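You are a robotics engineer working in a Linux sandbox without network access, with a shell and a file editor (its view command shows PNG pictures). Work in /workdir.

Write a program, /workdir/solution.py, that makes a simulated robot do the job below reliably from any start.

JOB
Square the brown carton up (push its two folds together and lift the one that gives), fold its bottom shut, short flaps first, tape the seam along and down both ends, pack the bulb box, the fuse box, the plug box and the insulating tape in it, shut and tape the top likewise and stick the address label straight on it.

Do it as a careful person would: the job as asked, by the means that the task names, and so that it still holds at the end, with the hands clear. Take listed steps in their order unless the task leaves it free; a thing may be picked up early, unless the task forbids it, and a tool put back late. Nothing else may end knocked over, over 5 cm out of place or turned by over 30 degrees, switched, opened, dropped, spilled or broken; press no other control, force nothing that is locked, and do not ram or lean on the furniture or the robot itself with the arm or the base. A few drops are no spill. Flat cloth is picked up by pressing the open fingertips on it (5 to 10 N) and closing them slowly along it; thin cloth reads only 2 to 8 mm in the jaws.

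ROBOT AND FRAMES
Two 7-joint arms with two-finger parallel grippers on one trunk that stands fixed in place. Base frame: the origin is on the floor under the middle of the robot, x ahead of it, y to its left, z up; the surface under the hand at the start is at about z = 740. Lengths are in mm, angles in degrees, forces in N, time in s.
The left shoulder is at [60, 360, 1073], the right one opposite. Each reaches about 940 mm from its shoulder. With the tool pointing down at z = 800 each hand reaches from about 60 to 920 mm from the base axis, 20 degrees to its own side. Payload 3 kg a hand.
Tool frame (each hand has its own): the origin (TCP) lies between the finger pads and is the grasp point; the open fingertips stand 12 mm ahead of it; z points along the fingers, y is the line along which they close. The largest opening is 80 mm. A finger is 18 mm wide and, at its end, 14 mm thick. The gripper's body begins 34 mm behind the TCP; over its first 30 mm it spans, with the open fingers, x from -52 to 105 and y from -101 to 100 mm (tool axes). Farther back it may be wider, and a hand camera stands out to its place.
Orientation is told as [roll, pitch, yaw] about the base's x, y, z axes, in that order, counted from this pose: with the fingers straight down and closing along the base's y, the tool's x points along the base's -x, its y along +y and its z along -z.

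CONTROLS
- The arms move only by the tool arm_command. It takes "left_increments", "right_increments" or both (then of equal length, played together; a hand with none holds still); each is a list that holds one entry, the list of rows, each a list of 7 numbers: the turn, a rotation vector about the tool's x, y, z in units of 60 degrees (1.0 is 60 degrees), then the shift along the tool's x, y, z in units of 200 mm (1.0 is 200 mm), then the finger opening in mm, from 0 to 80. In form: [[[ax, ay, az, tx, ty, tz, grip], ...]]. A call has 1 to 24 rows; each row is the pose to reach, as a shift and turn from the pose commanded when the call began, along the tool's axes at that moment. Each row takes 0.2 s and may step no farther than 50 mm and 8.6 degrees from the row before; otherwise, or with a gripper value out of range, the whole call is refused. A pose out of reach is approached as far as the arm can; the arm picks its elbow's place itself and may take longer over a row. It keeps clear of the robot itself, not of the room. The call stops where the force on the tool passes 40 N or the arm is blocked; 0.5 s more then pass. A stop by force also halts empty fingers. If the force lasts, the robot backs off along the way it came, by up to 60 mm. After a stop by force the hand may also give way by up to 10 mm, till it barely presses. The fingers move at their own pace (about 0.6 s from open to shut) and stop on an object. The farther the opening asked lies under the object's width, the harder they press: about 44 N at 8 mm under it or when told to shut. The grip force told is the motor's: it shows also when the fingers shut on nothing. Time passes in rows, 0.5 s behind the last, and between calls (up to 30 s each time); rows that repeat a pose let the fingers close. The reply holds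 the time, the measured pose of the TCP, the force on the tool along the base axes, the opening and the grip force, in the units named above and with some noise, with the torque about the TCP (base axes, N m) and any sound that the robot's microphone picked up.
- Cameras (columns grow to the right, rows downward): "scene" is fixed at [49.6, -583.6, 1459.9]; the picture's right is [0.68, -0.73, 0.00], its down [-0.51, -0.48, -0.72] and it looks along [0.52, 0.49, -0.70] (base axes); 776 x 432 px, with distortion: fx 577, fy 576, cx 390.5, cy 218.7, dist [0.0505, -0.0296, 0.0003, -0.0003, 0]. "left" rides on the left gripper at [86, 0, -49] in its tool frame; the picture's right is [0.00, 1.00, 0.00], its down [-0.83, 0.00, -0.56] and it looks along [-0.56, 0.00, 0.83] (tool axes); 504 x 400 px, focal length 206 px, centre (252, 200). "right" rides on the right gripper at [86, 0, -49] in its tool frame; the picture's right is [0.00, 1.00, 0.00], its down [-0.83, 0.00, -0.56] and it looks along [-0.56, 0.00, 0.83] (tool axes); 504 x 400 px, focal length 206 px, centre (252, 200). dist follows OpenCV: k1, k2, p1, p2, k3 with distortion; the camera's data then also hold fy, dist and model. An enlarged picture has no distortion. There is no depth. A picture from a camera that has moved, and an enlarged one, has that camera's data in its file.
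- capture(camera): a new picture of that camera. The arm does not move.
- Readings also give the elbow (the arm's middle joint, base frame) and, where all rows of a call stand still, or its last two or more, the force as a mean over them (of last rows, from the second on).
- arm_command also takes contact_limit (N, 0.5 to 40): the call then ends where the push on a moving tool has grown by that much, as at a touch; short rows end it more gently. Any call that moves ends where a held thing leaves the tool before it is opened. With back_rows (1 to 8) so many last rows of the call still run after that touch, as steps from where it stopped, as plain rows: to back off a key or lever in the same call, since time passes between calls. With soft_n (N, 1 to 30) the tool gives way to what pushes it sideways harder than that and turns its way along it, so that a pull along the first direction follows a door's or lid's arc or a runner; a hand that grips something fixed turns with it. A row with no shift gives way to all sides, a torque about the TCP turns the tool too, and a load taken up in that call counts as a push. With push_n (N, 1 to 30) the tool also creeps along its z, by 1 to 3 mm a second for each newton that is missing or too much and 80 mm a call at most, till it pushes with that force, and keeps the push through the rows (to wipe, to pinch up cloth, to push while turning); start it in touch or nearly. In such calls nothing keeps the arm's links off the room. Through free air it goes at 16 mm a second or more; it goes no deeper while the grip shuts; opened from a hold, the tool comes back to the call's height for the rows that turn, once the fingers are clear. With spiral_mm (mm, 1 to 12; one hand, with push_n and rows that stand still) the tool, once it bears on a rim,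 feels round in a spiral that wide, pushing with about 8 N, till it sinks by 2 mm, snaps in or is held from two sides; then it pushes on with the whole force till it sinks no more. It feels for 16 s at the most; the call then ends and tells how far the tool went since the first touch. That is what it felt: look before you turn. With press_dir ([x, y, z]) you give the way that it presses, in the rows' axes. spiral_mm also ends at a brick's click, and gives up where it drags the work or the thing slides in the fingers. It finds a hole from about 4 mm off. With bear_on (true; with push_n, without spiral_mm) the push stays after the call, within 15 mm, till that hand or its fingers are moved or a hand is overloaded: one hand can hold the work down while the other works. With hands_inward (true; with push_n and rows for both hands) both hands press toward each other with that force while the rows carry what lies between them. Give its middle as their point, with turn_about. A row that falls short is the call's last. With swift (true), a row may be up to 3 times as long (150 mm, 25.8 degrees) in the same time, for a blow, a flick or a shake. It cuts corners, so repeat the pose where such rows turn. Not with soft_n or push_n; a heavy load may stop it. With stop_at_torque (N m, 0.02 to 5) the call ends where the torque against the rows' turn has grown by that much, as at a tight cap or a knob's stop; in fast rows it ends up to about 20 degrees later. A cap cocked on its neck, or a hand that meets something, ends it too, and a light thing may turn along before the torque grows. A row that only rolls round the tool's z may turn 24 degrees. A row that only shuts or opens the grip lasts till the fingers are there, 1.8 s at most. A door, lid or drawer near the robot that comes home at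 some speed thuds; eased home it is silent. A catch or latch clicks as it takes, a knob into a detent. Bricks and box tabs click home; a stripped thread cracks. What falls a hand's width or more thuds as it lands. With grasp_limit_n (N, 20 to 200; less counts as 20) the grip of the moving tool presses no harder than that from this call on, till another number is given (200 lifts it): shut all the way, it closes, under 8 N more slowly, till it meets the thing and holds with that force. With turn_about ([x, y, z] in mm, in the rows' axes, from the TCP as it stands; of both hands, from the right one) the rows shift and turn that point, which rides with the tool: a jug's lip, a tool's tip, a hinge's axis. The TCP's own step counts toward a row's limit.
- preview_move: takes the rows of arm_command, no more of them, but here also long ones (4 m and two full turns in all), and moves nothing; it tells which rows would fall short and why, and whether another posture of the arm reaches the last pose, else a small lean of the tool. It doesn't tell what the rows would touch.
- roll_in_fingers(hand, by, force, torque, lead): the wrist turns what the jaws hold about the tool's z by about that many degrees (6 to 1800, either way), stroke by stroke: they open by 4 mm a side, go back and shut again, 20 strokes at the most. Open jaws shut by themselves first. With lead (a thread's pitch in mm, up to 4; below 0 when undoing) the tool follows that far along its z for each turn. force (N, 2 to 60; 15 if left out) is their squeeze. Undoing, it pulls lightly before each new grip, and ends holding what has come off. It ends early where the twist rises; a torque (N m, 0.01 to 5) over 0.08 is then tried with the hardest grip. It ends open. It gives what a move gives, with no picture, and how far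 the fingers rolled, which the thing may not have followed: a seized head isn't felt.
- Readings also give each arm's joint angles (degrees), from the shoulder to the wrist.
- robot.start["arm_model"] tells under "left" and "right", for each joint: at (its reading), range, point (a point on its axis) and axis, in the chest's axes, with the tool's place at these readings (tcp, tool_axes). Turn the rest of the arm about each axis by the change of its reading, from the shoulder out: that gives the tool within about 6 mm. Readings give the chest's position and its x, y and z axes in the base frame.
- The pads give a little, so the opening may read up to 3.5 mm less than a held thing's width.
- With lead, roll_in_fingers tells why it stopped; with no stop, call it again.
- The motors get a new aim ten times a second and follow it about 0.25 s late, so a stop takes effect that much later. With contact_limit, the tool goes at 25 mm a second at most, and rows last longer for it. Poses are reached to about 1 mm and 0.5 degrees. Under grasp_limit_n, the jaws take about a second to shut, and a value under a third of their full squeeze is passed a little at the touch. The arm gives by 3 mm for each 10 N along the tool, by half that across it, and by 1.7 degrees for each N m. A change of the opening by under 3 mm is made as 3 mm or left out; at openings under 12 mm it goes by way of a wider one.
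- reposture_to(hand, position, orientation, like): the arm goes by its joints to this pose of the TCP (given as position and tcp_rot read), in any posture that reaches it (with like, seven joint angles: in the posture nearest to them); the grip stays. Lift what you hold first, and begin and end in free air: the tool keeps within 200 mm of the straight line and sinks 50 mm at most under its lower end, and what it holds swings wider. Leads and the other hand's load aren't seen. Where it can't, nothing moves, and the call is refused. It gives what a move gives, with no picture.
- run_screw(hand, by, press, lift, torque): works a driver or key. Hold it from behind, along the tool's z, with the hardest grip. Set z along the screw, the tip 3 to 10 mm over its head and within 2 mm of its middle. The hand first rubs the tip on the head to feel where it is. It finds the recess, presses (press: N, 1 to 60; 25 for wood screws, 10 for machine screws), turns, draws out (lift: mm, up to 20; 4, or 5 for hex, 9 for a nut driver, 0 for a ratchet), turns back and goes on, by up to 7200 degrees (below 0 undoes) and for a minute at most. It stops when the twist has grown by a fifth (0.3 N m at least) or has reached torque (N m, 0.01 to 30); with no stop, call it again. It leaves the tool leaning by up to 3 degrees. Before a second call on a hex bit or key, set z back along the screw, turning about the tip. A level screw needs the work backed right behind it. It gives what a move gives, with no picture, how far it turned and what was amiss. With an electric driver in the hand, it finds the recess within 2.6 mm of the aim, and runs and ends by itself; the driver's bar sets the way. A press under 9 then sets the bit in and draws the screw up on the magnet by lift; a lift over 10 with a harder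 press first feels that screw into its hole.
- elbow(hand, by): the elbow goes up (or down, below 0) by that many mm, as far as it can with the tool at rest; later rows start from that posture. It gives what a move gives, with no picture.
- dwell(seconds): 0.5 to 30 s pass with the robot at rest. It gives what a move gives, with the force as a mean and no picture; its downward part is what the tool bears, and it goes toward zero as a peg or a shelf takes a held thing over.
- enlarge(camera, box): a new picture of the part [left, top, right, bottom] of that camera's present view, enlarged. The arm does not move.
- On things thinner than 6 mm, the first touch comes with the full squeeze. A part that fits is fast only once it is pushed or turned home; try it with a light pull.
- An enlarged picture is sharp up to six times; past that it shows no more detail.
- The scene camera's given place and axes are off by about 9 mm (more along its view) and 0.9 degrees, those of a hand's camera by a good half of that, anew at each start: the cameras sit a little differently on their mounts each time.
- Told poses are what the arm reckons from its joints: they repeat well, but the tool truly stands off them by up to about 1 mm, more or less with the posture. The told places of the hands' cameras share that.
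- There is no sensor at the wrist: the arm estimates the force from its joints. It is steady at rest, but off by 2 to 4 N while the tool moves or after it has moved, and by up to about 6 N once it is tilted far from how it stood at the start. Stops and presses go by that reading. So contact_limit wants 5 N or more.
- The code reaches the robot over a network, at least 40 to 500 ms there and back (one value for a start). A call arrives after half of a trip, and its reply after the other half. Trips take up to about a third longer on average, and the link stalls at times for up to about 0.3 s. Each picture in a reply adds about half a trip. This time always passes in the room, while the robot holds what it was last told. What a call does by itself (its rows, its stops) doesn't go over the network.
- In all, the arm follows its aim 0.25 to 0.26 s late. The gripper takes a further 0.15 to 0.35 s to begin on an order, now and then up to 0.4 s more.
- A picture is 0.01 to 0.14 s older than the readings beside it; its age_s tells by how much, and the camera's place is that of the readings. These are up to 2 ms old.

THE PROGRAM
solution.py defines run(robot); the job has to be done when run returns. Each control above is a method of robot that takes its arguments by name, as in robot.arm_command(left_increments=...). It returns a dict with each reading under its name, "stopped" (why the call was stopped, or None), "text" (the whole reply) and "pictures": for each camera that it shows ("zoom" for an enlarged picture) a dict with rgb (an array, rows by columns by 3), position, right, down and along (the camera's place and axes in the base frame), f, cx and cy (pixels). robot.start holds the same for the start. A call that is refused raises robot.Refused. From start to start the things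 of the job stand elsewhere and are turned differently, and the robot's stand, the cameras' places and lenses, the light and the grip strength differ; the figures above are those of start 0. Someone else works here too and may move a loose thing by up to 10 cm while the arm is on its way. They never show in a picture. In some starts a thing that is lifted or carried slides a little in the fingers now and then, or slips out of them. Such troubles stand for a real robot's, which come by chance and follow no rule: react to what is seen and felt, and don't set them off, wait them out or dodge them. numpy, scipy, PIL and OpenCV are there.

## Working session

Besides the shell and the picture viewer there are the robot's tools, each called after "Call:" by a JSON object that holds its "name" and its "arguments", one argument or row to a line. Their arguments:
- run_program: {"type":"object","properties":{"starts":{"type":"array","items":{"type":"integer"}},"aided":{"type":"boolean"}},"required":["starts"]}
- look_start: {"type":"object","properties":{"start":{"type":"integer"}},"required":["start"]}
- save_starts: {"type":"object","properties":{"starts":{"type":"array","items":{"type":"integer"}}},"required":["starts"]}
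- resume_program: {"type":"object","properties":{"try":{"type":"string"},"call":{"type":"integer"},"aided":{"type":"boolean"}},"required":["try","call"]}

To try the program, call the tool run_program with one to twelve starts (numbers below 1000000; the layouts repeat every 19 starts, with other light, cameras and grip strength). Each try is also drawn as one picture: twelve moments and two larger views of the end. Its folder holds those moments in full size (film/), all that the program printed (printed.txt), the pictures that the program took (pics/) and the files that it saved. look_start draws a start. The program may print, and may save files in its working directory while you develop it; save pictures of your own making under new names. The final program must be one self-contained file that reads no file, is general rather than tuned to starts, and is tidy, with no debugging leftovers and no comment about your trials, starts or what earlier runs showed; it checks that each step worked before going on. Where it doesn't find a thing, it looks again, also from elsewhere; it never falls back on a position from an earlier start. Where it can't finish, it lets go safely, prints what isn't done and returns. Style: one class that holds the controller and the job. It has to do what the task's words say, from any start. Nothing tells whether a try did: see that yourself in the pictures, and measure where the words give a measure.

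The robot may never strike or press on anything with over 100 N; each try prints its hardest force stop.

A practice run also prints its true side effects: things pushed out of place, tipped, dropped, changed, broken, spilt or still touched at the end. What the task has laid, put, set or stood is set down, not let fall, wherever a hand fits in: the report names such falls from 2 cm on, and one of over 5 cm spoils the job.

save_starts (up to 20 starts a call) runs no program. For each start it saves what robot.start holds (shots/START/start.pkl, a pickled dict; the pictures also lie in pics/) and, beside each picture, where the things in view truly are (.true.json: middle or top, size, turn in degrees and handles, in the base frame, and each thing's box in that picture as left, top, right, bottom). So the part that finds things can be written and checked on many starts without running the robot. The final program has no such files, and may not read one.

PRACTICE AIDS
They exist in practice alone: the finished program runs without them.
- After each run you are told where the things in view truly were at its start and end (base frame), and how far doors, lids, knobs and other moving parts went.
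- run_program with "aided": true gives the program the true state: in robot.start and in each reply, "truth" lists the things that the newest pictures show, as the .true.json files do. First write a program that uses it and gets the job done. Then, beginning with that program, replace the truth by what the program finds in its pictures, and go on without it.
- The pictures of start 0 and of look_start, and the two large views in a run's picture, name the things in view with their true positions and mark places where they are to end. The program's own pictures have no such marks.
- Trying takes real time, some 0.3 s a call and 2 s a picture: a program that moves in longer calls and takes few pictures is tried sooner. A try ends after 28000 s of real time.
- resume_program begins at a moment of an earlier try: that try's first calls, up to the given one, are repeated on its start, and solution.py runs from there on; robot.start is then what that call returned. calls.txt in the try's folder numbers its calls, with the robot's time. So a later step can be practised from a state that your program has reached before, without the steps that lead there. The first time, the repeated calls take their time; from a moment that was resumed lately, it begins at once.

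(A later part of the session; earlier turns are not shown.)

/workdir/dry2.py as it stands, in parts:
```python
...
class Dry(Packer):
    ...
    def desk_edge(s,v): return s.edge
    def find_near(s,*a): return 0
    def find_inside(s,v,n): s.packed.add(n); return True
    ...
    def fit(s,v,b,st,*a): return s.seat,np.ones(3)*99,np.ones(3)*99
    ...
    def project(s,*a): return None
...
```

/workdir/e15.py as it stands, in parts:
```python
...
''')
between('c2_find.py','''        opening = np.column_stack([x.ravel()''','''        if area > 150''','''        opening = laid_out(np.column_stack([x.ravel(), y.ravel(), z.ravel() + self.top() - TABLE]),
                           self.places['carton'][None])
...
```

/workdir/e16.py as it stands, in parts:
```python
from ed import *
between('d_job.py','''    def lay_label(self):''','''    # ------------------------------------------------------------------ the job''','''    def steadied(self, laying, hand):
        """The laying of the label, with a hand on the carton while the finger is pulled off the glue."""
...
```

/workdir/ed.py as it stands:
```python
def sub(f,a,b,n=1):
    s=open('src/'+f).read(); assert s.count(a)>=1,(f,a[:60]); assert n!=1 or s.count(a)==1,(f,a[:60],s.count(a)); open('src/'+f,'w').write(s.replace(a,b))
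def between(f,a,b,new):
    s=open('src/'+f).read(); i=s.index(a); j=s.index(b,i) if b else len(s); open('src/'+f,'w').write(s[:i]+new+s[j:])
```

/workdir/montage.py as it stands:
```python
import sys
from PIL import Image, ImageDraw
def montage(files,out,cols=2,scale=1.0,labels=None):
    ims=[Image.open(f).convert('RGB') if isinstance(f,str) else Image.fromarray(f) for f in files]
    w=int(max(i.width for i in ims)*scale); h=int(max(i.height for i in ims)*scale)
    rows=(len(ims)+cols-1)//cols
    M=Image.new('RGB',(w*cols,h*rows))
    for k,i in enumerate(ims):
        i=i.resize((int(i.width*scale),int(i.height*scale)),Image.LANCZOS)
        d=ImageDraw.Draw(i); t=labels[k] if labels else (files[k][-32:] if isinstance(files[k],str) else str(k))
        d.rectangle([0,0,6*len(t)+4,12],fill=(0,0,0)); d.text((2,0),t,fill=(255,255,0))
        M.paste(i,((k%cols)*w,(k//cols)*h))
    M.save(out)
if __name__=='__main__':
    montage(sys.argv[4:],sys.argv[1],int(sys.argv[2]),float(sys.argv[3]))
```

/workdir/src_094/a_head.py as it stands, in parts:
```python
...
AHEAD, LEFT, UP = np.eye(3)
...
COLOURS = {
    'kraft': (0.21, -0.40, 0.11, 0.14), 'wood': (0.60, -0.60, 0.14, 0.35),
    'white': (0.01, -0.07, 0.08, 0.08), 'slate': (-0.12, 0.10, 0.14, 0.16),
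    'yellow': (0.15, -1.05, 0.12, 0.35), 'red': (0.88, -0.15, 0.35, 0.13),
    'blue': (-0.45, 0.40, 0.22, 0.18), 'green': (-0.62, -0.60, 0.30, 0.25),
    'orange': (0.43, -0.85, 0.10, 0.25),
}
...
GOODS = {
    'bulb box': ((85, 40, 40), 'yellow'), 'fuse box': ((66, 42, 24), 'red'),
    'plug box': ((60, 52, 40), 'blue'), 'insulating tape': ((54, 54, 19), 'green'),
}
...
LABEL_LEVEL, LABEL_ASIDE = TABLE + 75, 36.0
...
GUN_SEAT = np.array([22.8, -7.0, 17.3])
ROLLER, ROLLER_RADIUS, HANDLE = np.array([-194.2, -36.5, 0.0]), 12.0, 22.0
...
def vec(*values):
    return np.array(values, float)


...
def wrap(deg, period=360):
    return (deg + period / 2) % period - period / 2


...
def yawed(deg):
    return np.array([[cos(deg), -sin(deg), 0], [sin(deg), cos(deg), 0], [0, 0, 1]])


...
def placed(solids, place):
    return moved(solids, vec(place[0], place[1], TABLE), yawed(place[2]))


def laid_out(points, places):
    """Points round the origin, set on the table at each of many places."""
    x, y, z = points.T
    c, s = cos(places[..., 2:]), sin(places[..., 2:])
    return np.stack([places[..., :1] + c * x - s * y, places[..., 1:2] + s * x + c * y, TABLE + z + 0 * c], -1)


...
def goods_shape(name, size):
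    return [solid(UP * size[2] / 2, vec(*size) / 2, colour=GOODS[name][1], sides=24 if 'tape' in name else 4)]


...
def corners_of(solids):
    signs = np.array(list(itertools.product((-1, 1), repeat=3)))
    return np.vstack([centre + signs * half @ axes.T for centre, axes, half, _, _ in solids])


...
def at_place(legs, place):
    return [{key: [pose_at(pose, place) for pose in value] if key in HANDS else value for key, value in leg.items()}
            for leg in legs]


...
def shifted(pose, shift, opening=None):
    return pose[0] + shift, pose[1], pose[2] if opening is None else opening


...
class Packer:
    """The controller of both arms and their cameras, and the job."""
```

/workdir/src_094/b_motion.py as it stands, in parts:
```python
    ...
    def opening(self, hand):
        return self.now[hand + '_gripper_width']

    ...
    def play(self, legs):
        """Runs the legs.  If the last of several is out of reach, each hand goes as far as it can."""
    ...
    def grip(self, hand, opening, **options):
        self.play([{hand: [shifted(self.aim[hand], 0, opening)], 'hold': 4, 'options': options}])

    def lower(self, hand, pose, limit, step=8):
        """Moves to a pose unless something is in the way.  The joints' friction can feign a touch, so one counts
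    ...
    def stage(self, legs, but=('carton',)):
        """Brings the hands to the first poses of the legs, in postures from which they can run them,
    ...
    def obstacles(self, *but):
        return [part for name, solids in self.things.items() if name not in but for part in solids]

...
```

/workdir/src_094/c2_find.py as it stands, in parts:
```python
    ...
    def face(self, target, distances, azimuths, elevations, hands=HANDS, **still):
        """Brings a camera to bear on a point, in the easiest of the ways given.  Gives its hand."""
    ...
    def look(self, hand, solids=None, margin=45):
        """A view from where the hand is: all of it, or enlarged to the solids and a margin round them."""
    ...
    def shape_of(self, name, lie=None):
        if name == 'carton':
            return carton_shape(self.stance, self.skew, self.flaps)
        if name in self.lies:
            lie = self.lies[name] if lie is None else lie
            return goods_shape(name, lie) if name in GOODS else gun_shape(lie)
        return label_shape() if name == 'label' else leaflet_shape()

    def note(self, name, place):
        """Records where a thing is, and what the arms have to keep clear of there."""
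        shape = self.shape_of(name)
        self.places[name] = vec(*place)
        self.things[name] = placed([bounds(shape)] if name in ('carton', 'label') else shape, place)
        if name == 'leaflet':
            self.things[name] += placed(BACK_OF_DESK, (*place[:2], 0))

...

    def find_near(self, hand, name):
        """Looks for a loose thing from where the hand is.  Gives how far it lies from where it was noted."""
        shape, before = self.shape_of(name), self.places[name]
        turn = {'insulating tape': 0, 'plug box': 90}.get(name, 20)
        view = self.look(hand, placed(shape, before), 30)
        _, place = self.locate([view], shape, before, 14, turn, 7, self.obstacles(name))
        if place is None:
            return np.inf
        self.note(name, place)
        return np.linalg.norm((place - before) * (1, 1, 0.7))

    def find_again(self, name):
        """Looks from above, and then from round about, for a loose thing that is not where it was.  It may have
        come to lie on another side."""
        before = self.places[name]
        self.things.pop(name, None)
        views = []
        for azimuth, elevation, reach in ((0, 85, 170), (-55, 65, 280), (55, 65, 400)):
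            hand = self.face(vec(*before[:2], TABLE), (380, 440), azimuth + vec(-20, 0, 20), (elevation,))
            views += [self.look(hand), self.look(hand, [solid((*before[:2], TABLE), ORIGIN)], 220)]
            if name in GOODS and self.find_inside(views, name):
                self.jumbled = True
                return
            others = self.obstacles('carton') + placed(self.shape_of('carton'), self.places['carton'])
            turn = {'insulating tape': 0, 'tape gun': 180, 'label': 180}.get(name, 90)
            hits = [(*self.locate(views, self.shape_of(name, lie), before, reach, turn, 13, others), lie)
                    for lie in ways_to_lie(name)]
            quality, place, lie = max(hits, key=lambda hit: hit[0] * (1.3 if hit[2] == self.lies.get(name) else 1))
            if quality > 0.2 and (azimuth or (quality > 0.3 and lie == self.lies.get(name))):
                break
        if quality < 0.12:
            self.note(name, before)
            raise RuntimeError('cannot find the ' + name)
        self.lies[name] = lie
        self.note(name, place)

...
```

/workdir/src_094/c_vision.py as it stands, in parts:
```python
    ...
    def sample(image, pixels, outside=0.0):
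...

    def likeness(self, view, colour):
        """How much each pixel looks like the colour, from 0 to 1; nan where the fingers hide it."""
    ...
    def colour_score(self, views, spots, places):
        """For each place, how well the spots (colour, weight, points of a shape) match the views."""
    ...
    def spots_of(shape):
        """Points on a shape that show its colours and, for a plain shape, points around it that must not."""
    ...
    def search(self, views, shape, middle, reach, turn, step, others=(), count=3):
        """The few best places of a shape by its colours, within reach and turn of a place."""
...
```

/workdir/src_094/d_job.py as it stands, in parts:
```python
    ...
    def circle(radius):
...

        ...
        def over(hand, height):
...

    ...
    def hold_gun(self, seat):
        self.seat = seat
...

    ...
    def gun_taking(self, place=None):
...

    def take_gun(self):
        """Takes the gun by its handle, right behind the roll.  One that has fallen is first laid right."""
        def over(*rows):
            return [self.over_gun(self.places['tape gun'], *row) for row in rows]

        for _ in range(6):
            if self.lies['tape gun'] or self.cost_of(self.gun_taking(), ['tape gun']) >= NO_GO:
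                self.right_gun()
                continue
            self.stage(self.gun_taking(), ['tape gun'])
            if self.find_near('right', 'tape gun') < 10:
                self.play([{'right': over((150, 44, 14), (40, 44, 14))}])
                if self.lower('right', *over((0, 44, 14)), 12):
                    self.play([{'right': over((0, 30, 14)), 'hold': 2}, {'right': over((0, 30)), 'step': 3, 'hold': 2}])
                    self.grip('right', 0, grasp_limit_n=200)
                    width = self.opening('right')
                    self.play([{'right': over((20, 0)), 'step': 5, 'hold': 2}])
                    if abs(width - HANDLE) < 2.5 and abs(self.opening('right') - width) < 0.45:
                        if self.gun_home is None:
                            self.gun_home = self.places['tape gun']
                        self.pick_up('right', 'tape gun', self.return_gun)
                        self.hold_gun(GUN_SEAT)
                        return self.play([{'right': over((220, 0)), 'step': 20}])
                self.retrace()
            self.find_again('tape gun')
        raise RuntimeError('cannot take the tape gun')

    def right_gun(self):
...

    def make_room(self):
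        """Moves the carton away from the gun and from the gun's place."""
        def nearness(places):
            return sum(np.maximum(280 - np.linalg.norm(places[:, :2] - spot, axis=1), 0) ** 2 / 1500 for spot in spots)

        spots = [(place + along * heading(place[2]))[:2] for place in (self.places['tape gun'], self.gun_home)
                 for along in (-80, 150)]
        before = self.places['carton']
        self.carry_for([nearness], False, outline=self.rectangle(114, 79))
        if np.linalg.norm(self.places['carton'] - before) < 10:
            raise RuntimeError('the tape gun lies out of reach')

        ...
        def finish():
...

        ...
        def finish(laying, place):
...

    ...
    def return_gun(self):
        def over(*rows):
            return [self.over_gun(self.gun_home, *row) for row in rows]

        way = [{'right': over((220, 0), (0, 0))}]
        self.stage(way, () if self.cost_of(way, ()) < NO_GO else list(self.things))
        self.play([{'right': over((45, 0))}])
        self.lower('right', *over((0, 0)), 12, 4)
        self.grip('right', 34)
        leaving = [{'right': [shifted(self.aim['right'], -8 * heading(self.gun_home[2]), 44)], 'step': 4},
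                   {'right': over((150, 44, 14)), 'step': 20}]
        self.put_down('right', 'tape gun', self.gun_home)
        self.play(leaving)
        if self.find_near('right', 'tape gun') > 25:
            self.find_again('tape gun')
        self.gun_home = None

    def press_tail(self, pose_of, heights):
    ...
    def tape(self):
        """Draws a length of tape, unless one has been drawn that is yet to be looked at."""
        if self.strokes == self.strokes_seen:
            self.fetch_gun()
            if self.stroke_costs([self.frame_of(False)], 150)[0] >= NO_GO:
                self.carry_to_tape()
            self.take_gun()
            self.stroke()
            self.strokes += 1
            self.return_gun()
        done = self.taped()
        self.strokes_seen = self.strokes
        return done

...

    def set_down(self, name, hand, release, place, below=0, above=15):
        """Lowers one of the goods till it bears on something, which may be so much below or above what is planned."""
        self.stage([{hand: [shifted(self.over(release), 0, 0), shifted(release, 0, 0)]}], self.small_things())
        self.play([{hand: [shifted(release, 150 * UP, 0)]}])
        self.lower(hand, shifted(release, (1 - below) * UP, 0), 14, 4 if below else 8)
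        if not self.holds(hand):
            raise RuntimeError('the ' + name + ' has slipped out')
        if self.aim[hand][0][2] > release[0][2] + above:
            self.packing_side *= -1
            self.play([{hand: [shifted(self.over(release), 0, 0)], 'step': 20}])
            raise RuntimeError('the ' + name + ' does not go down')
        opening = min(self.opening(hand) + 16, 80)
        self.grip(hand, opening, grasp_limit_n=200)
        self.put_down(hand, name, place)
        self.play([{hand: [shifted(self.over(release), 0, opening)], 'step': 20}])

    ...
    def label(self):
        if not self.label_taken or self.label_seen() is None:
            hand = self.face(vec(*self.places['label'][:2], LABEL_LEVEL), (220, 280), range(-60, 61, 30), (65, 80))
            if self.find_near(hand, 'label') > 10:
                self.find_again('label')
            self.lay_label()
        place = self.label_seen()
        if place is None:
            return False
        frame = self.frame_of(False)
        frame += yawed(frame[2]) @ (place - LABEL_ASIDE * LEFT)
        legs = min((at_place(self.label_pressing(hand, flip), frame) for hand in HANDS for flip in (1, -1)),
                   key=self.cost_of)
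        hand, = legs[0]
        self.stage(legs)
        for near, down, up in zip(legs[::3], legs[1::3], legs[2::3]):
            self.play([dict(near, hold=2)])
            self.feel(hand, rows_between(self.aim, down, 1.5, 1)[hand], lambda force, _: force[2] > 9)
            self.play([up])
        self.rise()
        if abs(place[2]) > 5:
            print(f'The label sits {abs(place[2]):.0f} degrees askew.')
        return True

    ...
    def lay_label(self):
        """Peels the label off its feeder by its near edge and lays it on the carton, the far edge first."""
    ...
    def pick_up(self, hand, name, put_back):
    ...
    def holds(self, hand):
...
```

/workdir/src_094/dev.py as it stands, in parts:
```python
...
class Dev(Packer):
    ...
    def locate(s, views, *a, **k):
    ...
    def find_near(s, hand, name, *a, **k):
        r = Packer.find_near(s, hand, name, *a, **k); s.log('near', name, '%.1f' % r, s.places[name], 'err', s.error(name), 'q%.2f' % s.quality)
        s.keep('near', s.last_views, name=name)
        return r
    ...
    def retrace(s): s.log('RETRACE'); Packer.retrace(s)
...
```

```bash
cd /workdir && python3 - <<'E'
from ed import *
between('c2_find.py',"    def find_near(self, hand, name):","    def find_again(",'''    def find_near(self, hand, name, tolerance):
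        """Looks for a loose thing from where the hand is, and tells whether it lies within a tolerance of where
        it was noted.  One that isn't seen near there is sought anew."""
        shape, before = self.shape_of(name), self.places[name]
        turn = {'insulating tape': 0, 'plug box': 90}.get(name, 20)
        view = self.look(hand, placed(shape, before), 30)
        _, place = self.locate([view], shape, before, 14, turn, 7, self.obstacles(name))
        shift = np.inf if place is None else np.linalg.norm((place - before) * (1, 1, 0.7))
        if shift < 2.5 * tolerance:
            self.note(name, place)
        else:
            self.retrace()
            self.find_again(name)
        return shift < tolerance

''')
between('d_job.py',"            self.stage(self.gun_taking(), ['tape gun'])\n","        raise RuntimeError('cannot take the tape gun')",'''            self.stage(self.gun_taking(), ['tape gun'])
            if not self.find_near('right', 'tape gun', 10):
                continue
            self.play([{'right': over((150, 44, 14), (40, 44, 14))}])
            if self.lower('right', *over((0, 44, 14)), 12):
                self.play([{'right': over((0, 30, 14)), 'hold': 2}, {'right': over((0, 30)), 'step': 3, 'hold': 2}])
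                self.grip('right', 0, grasp_limit_n=200)
                width = self.opening('right')
                self.play([{'right': over((20, 0)), 'step': 5, 'hold': 2}])
                if abs(width - HANDLE) < 2.5 and abs(self.opening('right') - width) < 0.45:
                    if self.gun_home is None:
                        self.gun_home = self.places['tape gun']
                    self.pick_up('right', 'tape gun', self.return_gun)
                    self.hold_gun(GUN_SEAT)
                    return self.play([{'right': over((220, 0)), 'step': 20}])
            self.retrace()
            self.find_again('tape gun')
''')
between('d_job.py',"        if self.find_near('right', 'tape gun') < 10:\n            *approach","    def make_room(",'''        if self.find_near('right', 'tape gun', 10):
            *approach, down, up = at_place(taking, self.places['tape gun'])
            self.play(approach)
            if self.lower('right', *down['right'], 12):
                self.grip('right', 0, grasp_limit_n=20)
            if self.holds('right') and self.opening('right') < HANDLE + 13:
                self.pick_up('right', 'tape gun', finish)
                self.play([up])
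                finish()
            else:
                self.retrace()
            self.find_again('tape gun')

''')
sub('d_job.py',"""        self.play(leaving)
        if self.find_near('right', 'tape gun') > 25:
            self.find_again('tape gun')
        self.gun_home = None
""","""        self.play(leaving)
        self.trail = []
        if self.find_near('right', 'tape gun', 25):
            self.gun_home = None
""")
between('d_job.py',"        before = self.places[name]\n        if self.find_near(hand, name) < 6:","    def set_down(",'''        before = self.places[name]
        if not self.find_near(hand, name, 6):
            return False
        turn = yawed(self.places[name][2] - before[2])
        grasp = self.places[name] * (1, 1, 0) + turn @ (grasp[0] - before * (1, 1, 0)), turn @ grasp[1], grasp[2]
        self.play([{hand: [shifted(grasp, 35 * UP)]}])
        if self.lower(hand, grasp, 9):
            self.grip(hand, 0, grasp_limit_n=20)
            if min(abs(self.opening(hand) - side) for side in self.lies[name][:2]) < 5:
                self.pick_up(hand, name, functools.partial(self.set_down, name, hand, grasp, self.places[name]))
                self.loads[hand] = np.array([(0, 0, 10, 55)])
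                self.play([{hand: [shifted(self.over(grasp), 0, 0)]}])
                return True
        self.missed.append(grasp[1])
        self.retrace()
        self.find_again(name)
        return False

''')
sub('d_job.py',"""            hand = self.face(vec(*self.places['label'][:2], LABEL_LEVEL), (220, 280), range(-60, 61, 30), (65, 80))
            if self.find_near(hand, 'label') > 10:
                self.find_again('label')
            self.lay_label()
""","""            hand = self.face(vec(*self.places['label'][:2], LABEL_LEVEL), (220, 280), range(-60, 61, 30), (65, 80))
            if not self.find_near(hand, 'label', 8):
                return False
            self.lay_label()
""")
sub('dev.py',"r = Packer.find_near(s, hand, name, *a, **k); s.log('near', name, '%.1f' % r,","b = s.places[name]; r = Packer.find_near(s, hand, name, *a, **k); s.log('near', name, r, s.places[name] - b,")
s=open('dry2.py').read().replace("def find_near(s,*a): return 0","def find_near(s,*a): return True"); open('dry2.py','w').write(s)
E
grep -n "find_near\|gun_home" src/*.py; grep -a -h -E "^# (inside|again [a-z ]+\[)" runs/095_start{58,66,68,74,75}/log.txt | cut -c1-130; grep -a "PHASE 1[789]\|near tape\|again tape\|RIGHT\|FAIL" runs/095_start58/log.txt | cut -c1-140
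```

```text
src/b_motion.py:17:        self.seat, self.gun_home = GUN_SEAT, None
src/c2_find.py:148:    def find_near(self, hand, name, tolerance):
src/d_job.py:477:            if not self.find_near('right', 'tape gun', 10):
src/d_job.py:486:                    if self.gun_home is None:
src/d_job.py:487:                        self.gun_home = self.places['tape gun']
src/d_job.py:497:        if self.gun_home is None:
src/d_job.py:498:            self.gun_home = self.places['tape gun']
src/d_job.py:504:        if self.find_near('right', 'tape gun', 10):
src/d_job.py:522:        spots = [(place + along * heading(place[2]))[:2] for place in (self.places['tape gun'], self.gun_home)
src/d_job.py:578:        places = self.gun_home + shifts
src/d_job.py:579:        places += 55 * (heading(self.gun_home[2]) - np.array([heading(yaw) for yaw in places[:, 2]]))
src/d_job.py:613:            return [self.over_gun(self.gun_home, *row) for row in rows]
src/d_job.py:620:        leaving = [{'right': [shifted(self.aim['right'], -8 * heading(self.gun_home[2]), 44)], 'step': 4},
src/d_job.py:622:        self.put_down('right', 'tape gun', self.gun_home)
src/d_job.py:625:        if self.find_near('right', 'tape gun', 25):
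src/d_job.py:626:            self.gun_home = None
src/d_job.py:719:        if self.gun_home is not None:
src/d_job.py:855:        if not self.find_near(hand, name, 6):
src/d_job.py:971:            if not self.find_near(hand, 'label', 8):
src/dev.py:87:    def find_near(s, hand, name, *a, **k):
src/dev.py:88:        b = s.places[name]; r = Packer.find_near(s, hand, name, *a, **k); s.log('near', name, r, s.places[name] - b, s.places[name], 'err', s.error(name), 'q%.2f' % s.quality)
# inside bulb box True [-0.4 -28.6 764 ] True
# inside fuse box True [-0.3 -34.6 796 ] True
# inside plug box True [-0.3 43.4 764 ] True
# inside insulating tape True [-0.2 42.4 793 ] True
# again tape gun [438.8 -783.3 -20.4] 180 tilt 176 q0.42 err [-1 -2.2 -1.4] 
# again tape gun [493.5 -649.3 70.7] 0 tilt 0 q0.30 err [-1.6 0.5 0.7] 
# again tape gun [464.7 -656.3 56.5] 180 tilt 176 q0.57 err [1.1 -0.2 -1.5] 
# again tape gun [494 -641.9 70.2] 0 tilt 0 q0.32 err [-2.1 1 0.2] 
# inside bulb box True [0.4 -29.5 764 ] True
# inside fuse box False [-230.9 366.3 752 ] True
# again fuse box [316.8 142.4 10.8] (66, 42, 24) tilt 0 q0.49 err [-1.2 -0.6 -0.2] 
# inside fuse box False [-230.9 366.3 752 ] True
# again fuse box [317.1 142.5 10.9] (66, 42, 24) tilt 0 q0.49 err [-0.9 -0.5 -0.1] 
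# inside fuse box False [-179.2 326.2 752 ] True
# again fuse box [368.3 101.3 28.5] (66, 42, 24) tilt 0 q0.48 err [-0.7 -0.7 -0.5] 
# inside fuse box True [0.2 -31.5 796 ] True
# inside plug box True [0.8 43.5 764 ] True
# inside insulating tape True [2.8 44.5 793 ] True
# inside bulb box False [-148.5 209.6 760 ] True
# again bulb box [437.2 -114.4 -27.4] (85, 40, 40) tilt 0 q0.39 err [1.2 -0.4 0.6] 
# inside bulb box True [1.8 -28.6 764 ] True
# inside fuse box False [-167.3 368.5 752 ] True
# again fuse box [419.5 44.9 99.8] (66, 42, 24) tilt 0 q0.45 err [1.5 -0.1 0.8] 
# inside fuse box True [-0.2 -33.3 796 ] True
# inside plug box True [1.3 47.7 765 ] True
# inside insulating tape True [0.3 44.7 795 ] True
# inside bulb box True [1 -29.7 764 ] True
# inside fuse box False [-206.5 406.5 752 ] True
# again fuse box [340.1 127.9 79.5] (66, 42, 24) tilt 0 q0.45 err [3.1 -1.1 -0.5] 
# inside fuse box True [-0 -31.7 796 ] True
# inside plug box True [0.4 42.3 764 ] True
# inside insulating tape True [0.4 42.3 793 ] True
# again tape gun [400.1 -568.6 29.4] 0 tilt 0 q0.41 err [1.5 1.8 0.4] 
# inside bulb box True [-0 -30.8 764 ] True
# inside fuse box True [-0 -30.8 796 ] True
# inside plug box True [0.2 42.2 764 ] True
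# inside insulating tape False [-99.3 282.2 749 ] True
# again insulating tape [452.4 84.3 0 ] (54, 54, 19) tilt 0 q0.44 err [1.4 1.3 -0 ] 
# inside insulating tape True [0.3 41.3 793 ] True
# near tape gun 2.3 [458.4 -605.5 9.7] err [2.4 2.7 -0.3] q0.35
# near tape gun 2.3 [459.5 -603.5 9.5] err [1.6 2.8 -0.5] q0.37
# PHASE 17 taping the top
# near tape gun 0.2 [459.4 -603.7 9.4] err [1.4 2.6 -0.6] q0.40
# FAIL RuntimeError('stopped (right hand): the held thing left the tool; the commanded pose is now the measured one') tape:1869/return_gun:1
# again tape gun
# again tape gun [438.8 -783.3 -20.4] 180 tilt 176 q0.42 err [-1 -2.2 -1.4] 
# PHASE 17 taping the top
# PHASE 18 sticking the label on
# PHASE 19 putting the tape gun back
# RIGHT 180
# near tape gun 7.2 [445.2 -786.4 -18.5] err [5.4 -5.3 0.5] q0.18
# again tape gun
# again tape gun [493.5 -649.3 70.7] 0 tilt 0 q0.30 err [-1.6 0.5 0.7] 
# near tape gun 5.7 [497.2 -645.1 72 ] err [2.1 4.7 2 ] q0.29
# FAIL RuntimeError('stopped in row 6 (right hand): the held thing left the tool; the commanded pose is now the measured one') fetch_gun:187
# again tape gun
# again tape gun [464.7 -656.3 56.5] 180 tilt 176 q0.57 err [1.1 -0.2 -1.5] 
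# PHASE 19 putting the tape gun back
# RIGHT 180
# near tape gun 5.0 [468.4 -653 57.6] err [4.8 3.2 -0.4] q0.39
# again tape gun
# again tape gun [494 -641.9 70.2] 0 tilt 0 q0.32 err [-2.1 1 0.2] 
# near tape gun 3.8 [496.4 -638.9 70.8] err [0.3 3.9 0.8] q0.29
# near tape gun 2.4 [459.6 -601.3 9.1] err [2.1 2.1 0.1] q0.38
```

```bash
cd /workdir && python3 - <<'E'
from ed import *
sub('d_job.py',"""        if self.find_near('right', 'tape gun', 25):
            self.gun_home = None
""","""        self.find_near('right', 'tape gun', 10)
        x, y, yaw = self.places['tape gun'] - self.gun_home
        if not self.lies['tape gun'] and np.hypot(x, y) < 20 and abs(wrap(yaw)) < 12:
            self.gun_home = None
""")
sub('d_job.py',"""            self.take_gun()
            self.return_gun()
        return True
""","""            self.take_gun()
            self.return_gun()
        return self.gun_home is None
""")
E
python3 lg.py 095_start66 2000 170 all | sed -n '/PHASE 11/,/PHASE 12/p' | grep -v repostu | head -40; grep -a -h "^# near" runs/095_*/log.txt | awk '{q=$NF; sub("q","",q); n=$3; if(!(n in m)||q<m[n])m[n]=q; s[n]+=q;c[n]++} END{for(n in m)print n,m[n],s[n]/c[n],c[n]}'; grep -a -h "^# near" runs/09[05]_*/log.txt | grep -v -a "tape gun" | awk '{print}' | python3 -c "
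import sys,re
for l in sys.stdin:
    e=[float(x) for x in re.search(r'err \[([^]]*)\]',l).group(1).split()]
    if max(map(abs,e[:2]))>3.9 or abs(e[2])>3: print(l.strip())
"
```

```text
# PHASE 11 packing the fuse box
326 t659 |r [317 142 870] [0 20 11] F[-2 1 -1] w62.2 g0
# near fuse box inf [317.2 142 11 ] err [-0.8 -1 0 ] q0.00
# RETRACE
328 t662 |l [330 560 1129] [0 0 0] F[-2 2 -2] w79.9 g0 |r [317 142 870] [0 20 11] F[-1 2 -1] w62.2 g0
329 t663 |l [330 560 1130] [0 0 0] F[-2 2 -1] w79.9 g0 |r [317 142 949] [0 20 11] F[2 3 -1] w62.2 g0
330 t665 |l [330 560 1130] [0 0 0] F[-2 2 -2] w79.9 g0 |r [317 142 949] [0 20 11] F[2 2 -1] w55.2 g0
331 t666 |l [330 560 1130] [0 0 0] F[-2 2 -1] w79.9 g0 |r [317 142 975] [0 20 11] F[-1 2 -1] w55.2 g0
# again fuse box
335 t673 |l [334 136 1034] [0 29 -20] F[-2 0 -1] w79.9 g0
# inside fuse box False [-230.9 366.3 752 ] True
# again fuse box [316.8 142.4 10.8] (66, 42, 24) tilt 0 q0.49 err [-1.2 -0.6 -0.2]
341 t684 |r [317 142 870] [0 20 11] F[-1 3 2] w62.2 g0
# near fuse box inf [316.8 142.4 10.8] err [-1.2 -0.6 -0.2] q0.00
# RETRACE
343 t686 |l [330 560 1130] [0 0 0] F[-2 2 -1] w79.9 g0 |r [317 142 870] [0 20 11] F[-1 3 2] w62.2 g0
344 t687 |l [330 560 1130] [0 0 0] F[-2 2 -2] w79.9 g0 |r [317 142 949] [0 20 11] F[-1 2 0] w62.2 g0
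345 t689 |l [330 560 1130] [0 0 0] F[-2 2 -1] w79.9 g0 |r [317 142 949] [0 20 11] F[-1 3 0] w55.2 g0
346 t690 |l [330 560 1130] [0 0 0] F[-2 2 -2] w79.9 g0 |r [317 142 975] [0 20 11] F[-1 1 0] w55.2 g0
# again fuse box
350 t697 |l [333 136 1034] [0 29 -20] F[-2 0 0] w79.9 g0
# inside fuse box False [-230.9 366.3 752 ] True
# again fuse box [317.1 142.5 10.9] (66, 42, 24) tilt 0 q0.49 err [-0.9 -0.5 -0.1]
356 t708 |r [317 142 870] [0 20 11] F[-1 2 -1] w62.2 g0
# near fuse box 1.9 [319 142 10.9] err [1 -1 -0.1] q0.07
358 t709 |r [319 142 795] [0 20 11] F[0 0 0] w62.2 g0
359 t712 {'contact_limit': 9} |r [319 142 760] [0 20 11] F[-1 3 1] w62.2 g0
360 t714 {'grasp_limit_n': 20} |r [319 142 761] [0 20 11] F[-1 3 1] w41.2 g19
361 t716 |r [319 142 975] [0 20 11] F[0 2 -2] w41.2 g19
# FAIL RuntimeError('stopped (right hand): the held thing left the tool
# LETGO ('right', 'fuse box')
363 dwell t719 {'seconds': 1} |l [330 560 1130] [0 0 0] F[-3 1 0] w79.9 g0 |r [364 97 981] [3 16 22] F[0 2 0] w0.0 g19
364 t723 |r [357 111 1132] [3 16 22] F[0 3 0] w0.0 g20
365 t726 {'grasp_limit_n': 200} |r [357 111 1131] [3 16 22] F[0 3 0] w79.8 g0
# again fuse box
369 t733 |l [375 103 1034] [0 29 -20] F[-2 1 1] w79.9 g0
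# inside fuse box False [-179.2 326.2 752 ] True
# again fuse box [368.3 101.3 28.5] (66, 42, 24) tilt 0 q0.48 err [-0.7 -0.7 -0.5]
374 t739 |l [475 -102 1118] [0 -1 -62] F[-2 2 0] w79.9 g0 |r [467 -348 1117] [0 -1 58] F[0 1 0] w79.8 g0
# carton upright [542.4 -227.5 -1.1] moved [0.3 -0 0 ] err [0.4 -0.5 -0.1] skew -2.1 [-50 3 -50 -0] up0.81 W88/92/- F-52/1/-52/-0 z792.0 tilt90
tape 0.18 0.334667 45
bulb 0.04 0.496538 26
label 0.51 0.584444 9
insulating 0.08 0.251 10
plug 0.11 0.290833 12
fuse 0.00 0.204286 14
# near insulating tape inf [553.2 32.2 4.3] err [76.2 -36.8 -0 ] q0.00
# near plug box 63.9 [475.8 135.2 -120.3] err [-1.2 7.2 89.7] q0.21
# near bulb box 21.7 [464.3 73.3 -57 ] err [-26.7 46.3 2 ] q0.04
```

```bash
cd /workdir && grep -a -B3 -A14 "near plug box 63.9" runs/09[05]_*/log.txt | grep -a "#" | cut -c1-170; ls runs/095_start66/*near*; cat > t34.py <<'E'
from dry2 import *
import glob
from montage import montage
np.set_printoptions(precision=2)
def load(f):
    d=pickle.load(open(f,'rb')); P=Packer.__new__(Packer); P.__dict__.update(d['state']); V=d['views']
    for v in V:
        v['rgb']=v['rgb'].astype(np.float32); logs=np.log(cv2.GaussianBlur(v['rgb'],(0,0),0.8)+4); v['chroma']=logs[...,[0,2]]-logs[...,[1]]; v['likeness']={}
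    return P,V,d
if __name__=='__main__':
    fs=[f for f in sorted(glob.glob('runs/095_start66/v*near.pkl')) if pickle.load(open(f,'rb'))['name']=='fuse box']
    ims=[]
    for f in fs:
        P,V,d=load(f); v=V[0]; sh=P.shape_of('fuse box'); pl=P.places['fuse box']
        p,seen,good=P.fit(V,lambda p:(placed(sh,p),None),pl,(7,7,15),P.obstacles('fuse box'))
        print(f,p,seen,good,P.colour_score(V,P.spots_of(sh),[p]),[P.colour_score(V,[s],[p]) for s in P.spots_of(sh)])
        im=v['rgb'].astype('uint8').copy()
        for q in P.project(v,corners_of(placed(sh,p))): cv2.circle(im,tuple(int(x) for x in q),3,(0,255,0),-1)
        ims+=[im,np.dstack([np.nan_to_num(P.likeness(v,'red'))*255]*3).astype('uint8')]
    montage(ims[:6],'v/a.png',4,0.8,[str(i) for i in range(6)])
E
python3 t34.py
```

```text
runs/090_start54/log.txt:# near plug box 63.9 [475.8 135.2 -120.3] err [-1.2 7.2 89.7] q0.21
runs/090_start54/log.txt-# RETRACE
runs/090_start54/log.txt-# again plug box
runs/095_start66/v161_near.pkl
runs/095_start66/v238_near.pkl
runs/095_start66/v311_near.pkl
runs/095_start66/v327_near.pkl
runs/095_start66/v342_near.pkl
runs/095_start66/v357_near.pkl
runs/095_start66/v382_near.pkl
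runs/095_start66/v400_near.pkl
runs/095_start66/v416_near.pkl
runs/095_start66/v436_near.pkl
runs/095_start66/v541_near.pkl
runs/095_start66/v626_near.pkl
runs/095_start66/v648_near.pkl
runs/095_start66/v327_near.pkl [319.19 142.02  10.74] [138] [82.99] [0.17] [array([0.19]), array([-0.03])]
runs/095_start66/v342_near.pkl [318.92 141.87  10.81] [138] [82.26] [0.15] [array([0.17]), array([-0.03])]
runs/095_start66/v357_near.pkl [318.96 142.05  10.89] [138] [82.62] [0.18] [array([0.21]), array([-0.03])]
runs/095_start66/v382_near.pkl [370.69 101.11  28.63] [138] [99.38] [0.3] [array([0.33]), array([-0.03])]
```

View /workdir/v/a.png

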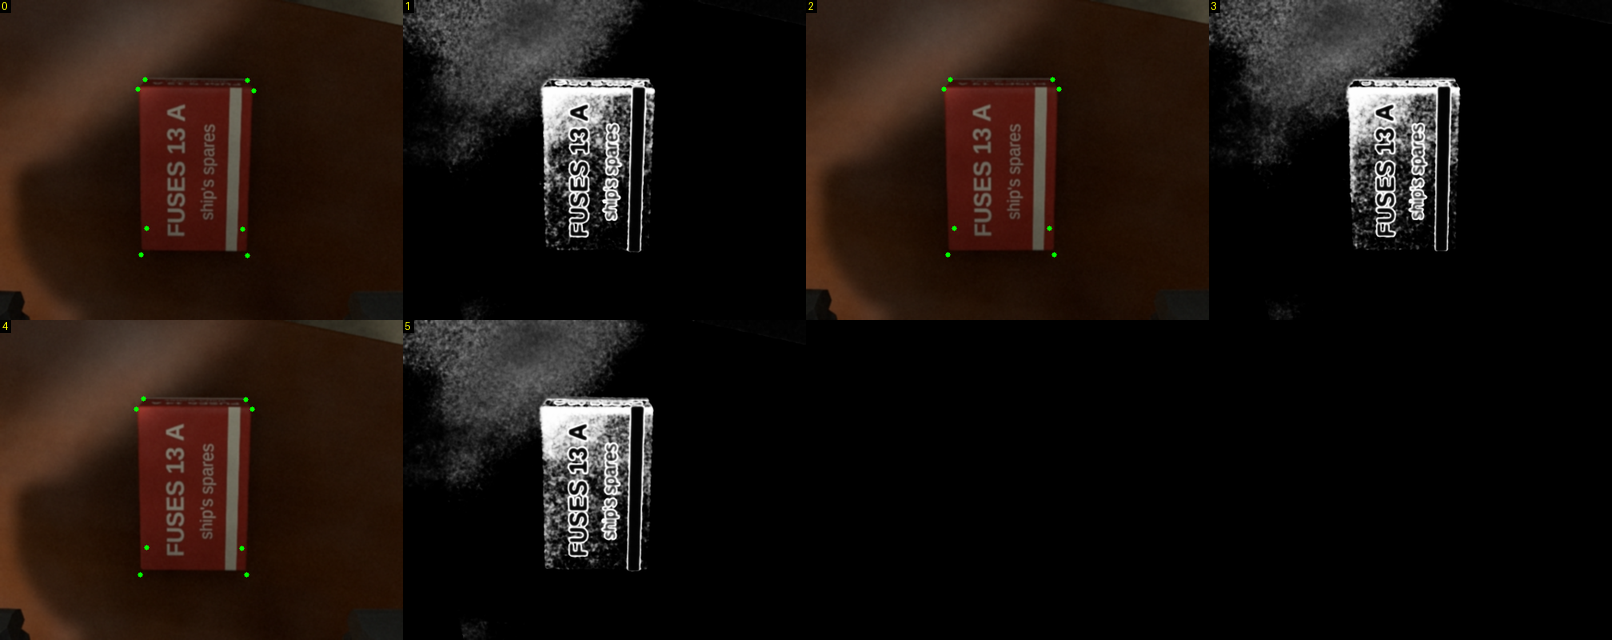

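```bash
cd /workdir && cat > t35.py <<'E'
from t34 import *
import collections
R=collections.defaultdict(list)
for f in sorted(glob.glob('runs/0[79][0-7]_*/v*near.pkl')):
    try: P,V,d=load(f)
    except Exception as e: continue
    n=d['name']
    if n not in GOODS or not V: continue
    t=d['truth'].get(n)
    if not t or t.get('tilt',0)>5: continue
    v=V[0]; pl=vec(*t['centre'][:2],t['yaw']); sz=GOODS[n][0]
    if np.linalg.norm(pl[:2]-P.places[n][:2])>10: continue
    col,w,pts=P.spots_of(goods_shape(n,sz))[0]
    c=P.sample(v['chroma'],P.project(v,laid_out(pts,P.places[n][None])),np.nan)[0]; rgb=P.sample(v['rgb'],P.project(v,laid_out(pts,P.places[n][None])),np.nan)[0]
    like=np.nanmean(P.sample(P.likeness(v,col),P.project(v,laid_out(pts,P.places[n][None])),np.nan))
    R[n].append((*np.nanmedian(c,0),like,np.nanmedian(rgb.max(1)),f[5:16]))
for n,r in R.items():
    a=np.array([x[:4] for x in r]); print(n,len(a),COLOURS[GOODS[n][1]]); print(np.percentile(a,[0,5,50,95,100],axis=0).T)
    for x in sorted(r,key=lambda x:x[2])[:4]: print('   ',np.array(x[:4]),x[4])
E
python3 t35.py; grep -a -A12 "near plug box 63.9" runs/090_start54/log.txt | grep -a "#"|cut -c1-150;  grep -a "plug box" runs/090_start54/log.txt | cut -c1-150
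```

```text
fuse box 36 (0.88, -0.15, 0.35, 0.13)
[[  0.78   0.83   0.96   1.2    1.21]
 [ -0.39  -0.36  -0.19  -0.13  -0.11]
 [  0.19   0.24   0.87   0.94   0.94]
 [ 72.47  73.83  97.46 173.45 194.74]]
    [ 1.21 -0.39  0.19 72.47] 095_start66
    [ 1.21 -0.37  0.22 73.9 ] 095_start66
    [ 1.19 -0.36  0.24 80.  ] 095_start66
    [ 1.17 -0.35  0.38 79.58] 095_start66
bulb box 47 (0.15, -1.05, 0.12, 0.35)
[[  0.13   0.15   0.18   0.23   0.27]
 [ -1.48  -1.38  -1.1   -0.96  -0.9 ]
 [  0.59   0.66   0.83   0.91   0.92]
 [ 81.75  92.71 174.45 204.16 211.51]]
    [ 0.22 -1.48  0.59 89.8 ] 090_start53
    [ 0.19 -1.45  0.63 81.75] 095_start58
    [  0.27  -1.29   0.66 120.45] 090_start44
    [  0.23  -1.35   0.67 105.56] 077_start20
plug box 59 (-0.45, 0.4, 0.22, 0.18)
[[ -0.65  -0.59  -0.45  -0.34  -0.32]
 [  0.31   0.33   0.4    0.45   0.47]
 [  0.65   0.66   0.88   0.93   0.94]
 [ 45.85  54.67  72.44 167.65 178.05]]
    [-0.48  0.4   0.65 65.5 ] 077_start20
    [-0.65  0.44  0.66 58.85] 095_start64
    [-0.45  0.4   0.66 73.63] 090_start52
    [-0.47  0.41  0.66 63.96] 090_start52
insulating tape 29 (-0.62, -0.6, 0.3, 0.25)
[[ -0.84  -0.73  -0.51  -0.29  -0.21]
 [ -0.63  -0.61  -0.49  -0.22  -0.2 ]
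 [  0.29   0.33   0.79   0.97   0.99]
 [ 44.    48.59  78.16 116.81 128.17]]
    [-0.29 -0.2   0.29 78.16] 095_start58
    [-0.3  -0.2   0.32 87.4 ] 077_start11
    [-0.21 -0.26  0.34 79.44] 090_start54
    [-0.32 -0.3   0.42 76.58] 095_start75
# near plug box 63.9 [475.8 135.2 -120.3] err [-1.2 7.2 89.7] q0.21
# RETRACE
# again plug box
# PHASE 12 packing the plug box
# near plug box 63.9 [475.8 135.2 -120.3] err [-1.2 7.2 89.7] q0.21
# again plug box
# inside plug box False [-121.7 428.7 760 ] True
# inside plug box False [-121.7 428.7 760 ] True
# again plug box [477.8 128 -210.3] (60, 52, 40) tilt 0 q0.66 err [0.8 0 -0.3] 
# near plug box 2.0 [476 128 -211.5] err [-1 -0 -1.5] q0.21
# inside plug box True [1.6 44.1 764 ] True
```

```bash
cd /workdir && cat > t36.py <<'E'
from t34 import *
import collections,dry2
def bench():
    R=collections.defaultdict(list)
    for f in sorted(glob.glob('runs/09[0-5]_*/v*near.pkl')+glob.glob('runs/0[79][0-7]_*/v*again.pkl')):
        d=pickle.load(open(f,'rb')); n=d['name']
        if n not in('fuse box','insulating tape') or not d['views']: continue
        t=d['truth'].get(n)
        if not t or t.get('tilt',0)>5: continue
        P,V,d=load(f); pl=vec(*t['centre'][:2],t['yaw']); sh=goods_shape(n,GOODS[n][0]); near='near' in f
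        if np.linalg.norm(pl[:2]-P.places[n][:2])>10: continue
        q,p=P.locate(V,sh,pl+(3,-2,2),14 if near else 170,0 if 'tape' in n else 20 if near else 90,7 if near else 13,P.obstacles(n))
        R[n,near].append((q,99 if p is None else np.linalg.norm((p-pl)[:2])))
    for k,r in R.items(): print(k,len(r),np.percentile(r,[0,10,50,100],axis=0).T.tolist().__repr__()[:0],np.percentile(r,[0,10,50,100],axis=0).T.ravel())
bench()
COLOURS['crimson']=(0.97,-0.21,0.33,0.16); COLOURS['green']=(-0.58,-0.54,0.32,0.28); GOODS['fuse box']=((66,42,24),'crimson')
bench()
E
time python3 t36.py; cat vt.py | head -40; ls t2[2-9].py; grep -l survey t*.py
```

```text
('fuse box', False) 10  [0.36 0.38 0.49 0.51 0.58 0.61 0.98 3.23]
('insulating tape', False) 17  [0.22 0.22 0.23 0.39 1.11 1.25 1.42 1.91]
('fuse box', True) 24  [0.05 0.1  0.22 0.37 0.4  1.09 1.99 3.9 ]
('insulating tape', True) 20  [0.07 0.1  0.21 0.49 0.31 0.5  1.34 2.86]
('fuse box', False) 10  [0.33 0.33 0.47 0.51 0.57 0.59 0.97 3.29]
('insulating tape', False) 17  [0.41 0.42 0.43 0.55 1.11 1.25 1.42 1.92]
('fuse box', True) 24  [0.16 0.19 0.24 0.41 0.27 0.62 1.74 3.9 ]
('insulating tape', True) 20  [0.11 0.13 0.23 0.51 0.1  0.55 1.42 2.79]
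"""offline vision test bench"""
import pickle,glob,sys,time,json
src=open('src/a_head.py').read()+open('src/c_vision.py').read()+'''
    @staticmethod
    def pose_in(r,h): return vec(*r[h+'_position']),Rotation.from_euler('xyz',r[h+'_tcp_rot'],degrees=True).as_matrix()@FINGERS_DOWN
'''
exec(src)
from sv import load
from montage import montage
def new():
    P=Packer.__new__(Packer); P.mounts={h:np.zeros(6) for h in HANDS}; return P
def overlay(P,view,solids,others=(),scale=2,crop=True):
    im=(255*(np.clip(view['rgb'],0,255)/255)**.75).astype('uint8'); im=cv2.resize(im,None,fx=scale,fy=scale,interpolation=cv2.INTER_CUBIC)
    o,s,n=P.outline(view,solids,others); px=(P.project(view,P.on_solids(solids,o,s))+.5)*scale-.5
    for u in px: cv2.circle(im,(int(u[0]*8),int(u[1]*8)),6,(0,255,255),-1,cv2.LINE_AA,3)
    if crop and len(px):
        a=np.maximum(px.min(0)-30,0).astype(int); b=(px.max(0)+30).astype(int); im=im[a[1]:b[1],a[0]:b[0]]
    return np.ascontiguousarray(im)
def true_places(T):
    t=T['brown carton']; c=vec(*t['centre'])+75*heading(t['yaw']); o={'carton':vec(c[0],c[1],t['yaw'])}
    for n in GOODS: o[n]=vec(*T[n]['centre'][:2],T[n]['yaw'])
    t=T['red tape gun']; c=vec(*t['centre'])-55*heading(t['yaw'])-18*heading(t['yaw']+90); o['gun']=vec(c[0],c[1],t['yaw'])
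    t=T['address label']; o['label']=vec(*t['centre'][:2],t['yaw']+90)
    if 'carton leaflet' in T:
        t=T['carton leaflet']; c=vec(*t['centre'])-96*heading(t['yaw']+90); o['leaflet']=vec(c[0],c[1],t['yaw']+90)
    return o
SH={'carton':carton_shape('lying',88),'gun':gun_shape(),'label':label_shape(),'leaflet':leaflet_shape(),**{n:goods_shape(n) for n in GOODS}}
np.set_printoptions(linewidth=200,suppress=True,precision=1)
t22.py
t23.py
t24.py
t25.py
t26.py
t27.py
t28.py
t29.py
t10.py
real	0m6.463s
user	0m6.037s
sys	0m0.353s
```

```bash
cd /workdir && python3 - <<'E'
from ed import *
sub('a_head.py',"""'green': (-0.62, -0.60, 0.30, 0.25),
    'orange': (0.43, -0.85, 0.10, 0.25),""","""'green': (-0.58, -0.54, 0.32, 0.28),
    'orange': (0.43, -0.85, 0.10, 0.25), 'crimson': (0.97, -0.21, 0.33, 0.16),""")
sub('a_head.py',"((66, 42, 24), 'red')","((66, 42, 24), 'crimson')")
sub('d_job.py',"""        if not self.find_near(hand, name, 6):
            return False
""","""        if not self.find_near(hand, name, 6):
            if np.linalg.norm(self.places[name] - before) < 6:
                self.missed.append(grasp[1])
            return False
""")
E
cat t10.py; cat sv.py; for f in t22 t23 t24 t25 t26; do head -c 300 $f.py; echo; echo ---; done
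```

```text
"""offline survey on a run's pictures: t10.py RUN..."""
from dry2 import *
from t8 import err
import glob
from PIL import Image
np.set_printoptions(precision=1)
def run_views(P,d,n=None):
    out=[];hand=None
    for f in sorted(glob.glob(d+'/pics/*.json'))[3:]:
        j=json.load(open(f)); k=f.split('_')[-1][:-5]
        if k!='zoom': hand=k
        j['rgb']=np.array(Image.open(f[:-5]+'.png').convert('RGB')); out.append(P.view_from(hand,j,80))
        if n and len(out)>=n: break
    return out
def prep(r):
    d=glob.glob(f'runs/{r}')[0]; s=int(d.split('start')[1])%19
    P=Packer(Fake(pickle.load(open(f'shots/{s}/start.pkl','rb')))); return P,run_views(P,d,18),true_places(s)[0]
if __name__=='__main__':
  for r in sys.argv[1:]:
    P,views,tp=prep(r); t=time.time()
    m=P.find_things(views); print(r,m,err(P,tp),f'{time.time()-t:.0f}s',flush=True)
import pickle,glob,sys,numpy as np
from montage import montage
def load(s):
    return pickle.load(open(glob.glob(f'runs/05[67]_start{s}/survey.pkl')[0],'rb'))
if __name__=='__main__':
    s=int(sys.argv[1]); Vw,T=load(s)
    kind=sys.argv[2]
    ims=[v[2]['rgb'] for v in Vw if v[1]==kind]
    print([ (i.shape) for i in ims][:2], {k:v for k,v in Vw[1][2].items() if k!='rgb'})
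    montage(ims,'v/a.png',3,float(sys.argv[3]),[v[0] for v in Vw if v[1]==kind])
from t21 import *
import resource,cProfile,pstats
P=state('077_start16',4); t=time.time()
pr=cProfile.Profile(); pr.enable()
try: print(P.fold_long(),P.out)
finally:
    pr.disable(); print(time.time()-t,resource.getrusage(resource.RUSAGE_SELF).ru_maxrss/1e3,'MB')
    pstats.Stats(pr).sort_stats('to
---
from t13 import *
ims=[];L=[]
for f,i in (('077_start20/v708_again',0),('077_start20/v708_again',1),('077_start20/v718_near',0),('077_start17/v250_again',0),('077_start17/v517_again',0),('077_start5/v236_again',0)):
    P,d=load(f'runs/{f}.pkl'); ims.append(draw(P,d['views'][i],placed(P.shape_of('ta
---
from t21 import *
P=state('077_start5',16); P.gun_home; print(P.gun_home,P.places['tape gun'],P.places['leaflet'])
home=P.gun_home
def laying(flip):
    arc = [(raised, 2, max(raised - 25, 0), 0) for raised in range(70, -1, -10)]
    return [{'right': P.swinging(home, 180 - flip, *rows), 'step': 10}
---
from t13 import *
ims=[];L=[]
for f in ('077_start20/v708_again','077_start17/v250_again','077_start17/v517_again','077_start5/v236_again','077_start20/v591_again'):
    P,d=load(f'runs/{f}.pkl'); t=time.time(); P.things.pop('tape gun'); o=P.obstacles('carton')+placed(P.shape_of('carton'),P.places['
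---
from t21 import *
for run,ph,q,pl in (('077_start5',5,[-31,29,13,144,8,-9,-25],None),('077_start5',5,[-32,22,14,146,9,-4,-25],None),('077_start20',9,[4,31,5,124,-51,43,-38],None)):
    n,st=pickle.load(open(f'runs/{run}/state{ph}.pkl','rb')); P=Dry(Fake(pickle.load(open(f'shots/{st["layout"]}/start.
---
```

```bash
cd /workdir && (python3 t10.py 095_start{57,58,62,64,65,66,68,70,74,75} > d0.txt 2>&1 & python3 t10.py 090_start{40,41,42,44,46,48,50,52,53,54} > d1.txt 2>&1; wait); cat d0.txt d1.txt | cut -c1-200
```

```text
095_start57 [] tape gun[3.  2.7 0.6] 10s
095_start58 [] tape gun[0.3 3.  0.3] 10s
095_start62 [] tape gun[0.1 3.  0.7] 10s
095_start64 []  9s
095_start65 [] bulb box[ 0.6 -2.5  0.2] fuse box[ 0.  -3.2 -0.8] plug box[-0.2 -2.8  0.2] tape gun[3.6 1.1 1.2] 9s
095_start66 []  10s
095_start68 [] tape gun[3.5 1.2 0.5] leaflet[2.8 0.1 0.2] 9s
095_start70 [] tape gun[-0.   2.5  0.3] leaflet[ 8.3  3.4 -5.3] 10s
095_start74 []  10s
095_start75 [] carton[2.7 1.8 0.4] tape gun[ 2.1  4.9 -0.4] 10s
090_start40 []  10s
090_start41 []  10s
090_start42 [] tape gun[ 2.6  3.5 -0.1] leaflet[  1.3 -47.3  -1.6] 10s
090_start44 [] tape gun[1.9 3.4 0.4] 9s
090_start46 [] tape gun[2.2 3.7 1.2] 9s
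090_start48 [] tape gun[2.4 2.8 0.2] 9s
090_start50 [] tape gun[-0.2  2.8 -0. ] 10s
090_start52 [] plug box[0.6 0.5 6.2] tape gun[0.  4.2 0.2] 10s
090_start53 [] tape gun[1.9 2.9 0.2] 10s
090_start54 [] tape gun[3.2 3.5 0.6] 10s
```

```bash
cd /workdir && python3 mk.py && cp -r src src_096
cat > sm.py <<'E'
"""sm.py RUN : one line per start of a dev run"""
import sys,glob,re
for d in sorted(glob.glob('runs/%s_*'%sys.argv[1]),key=lambda d:int(d.split('start')[1])):
    o=[];ph=''
    for l in open(d+'/log.txt',errors='replace'):
        if l[0]!='#': continue
        l=l[2:].strip()
        if l.startswith('PHASE'): ph=l.split()[1]
        elif l.startswith('tape '): o.append('T'+l.split()[2][0]+l.split()[3])
        elif l.startswith('label '): o.append('L'+re.sub(r' \[\d+\.0,.*','',l.split('true')[1]))
        elif l.startswith('FAIL'): o.append(f'<{ph}:'+('slip' if 'left the tool' in l else l[18:75])+'>')
        elif l.startswith(('NOT OK','RETRACE','RIGHT')): o.append(f'{ph}:{l}')
        elif re.match(r'again [a-z ]+\[',l): o.append(f'{ph}:again({l[6:10]})')
        elif l.startswith('near') and 'False' in l: o.append(f'{ph}:near!')
        elif l.startswith('survey'): o.append('lay'+l.split()[2])
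    print(d.split('start')[1],' '.join(o),'end',ph)
E
```

```text
(no output)
```

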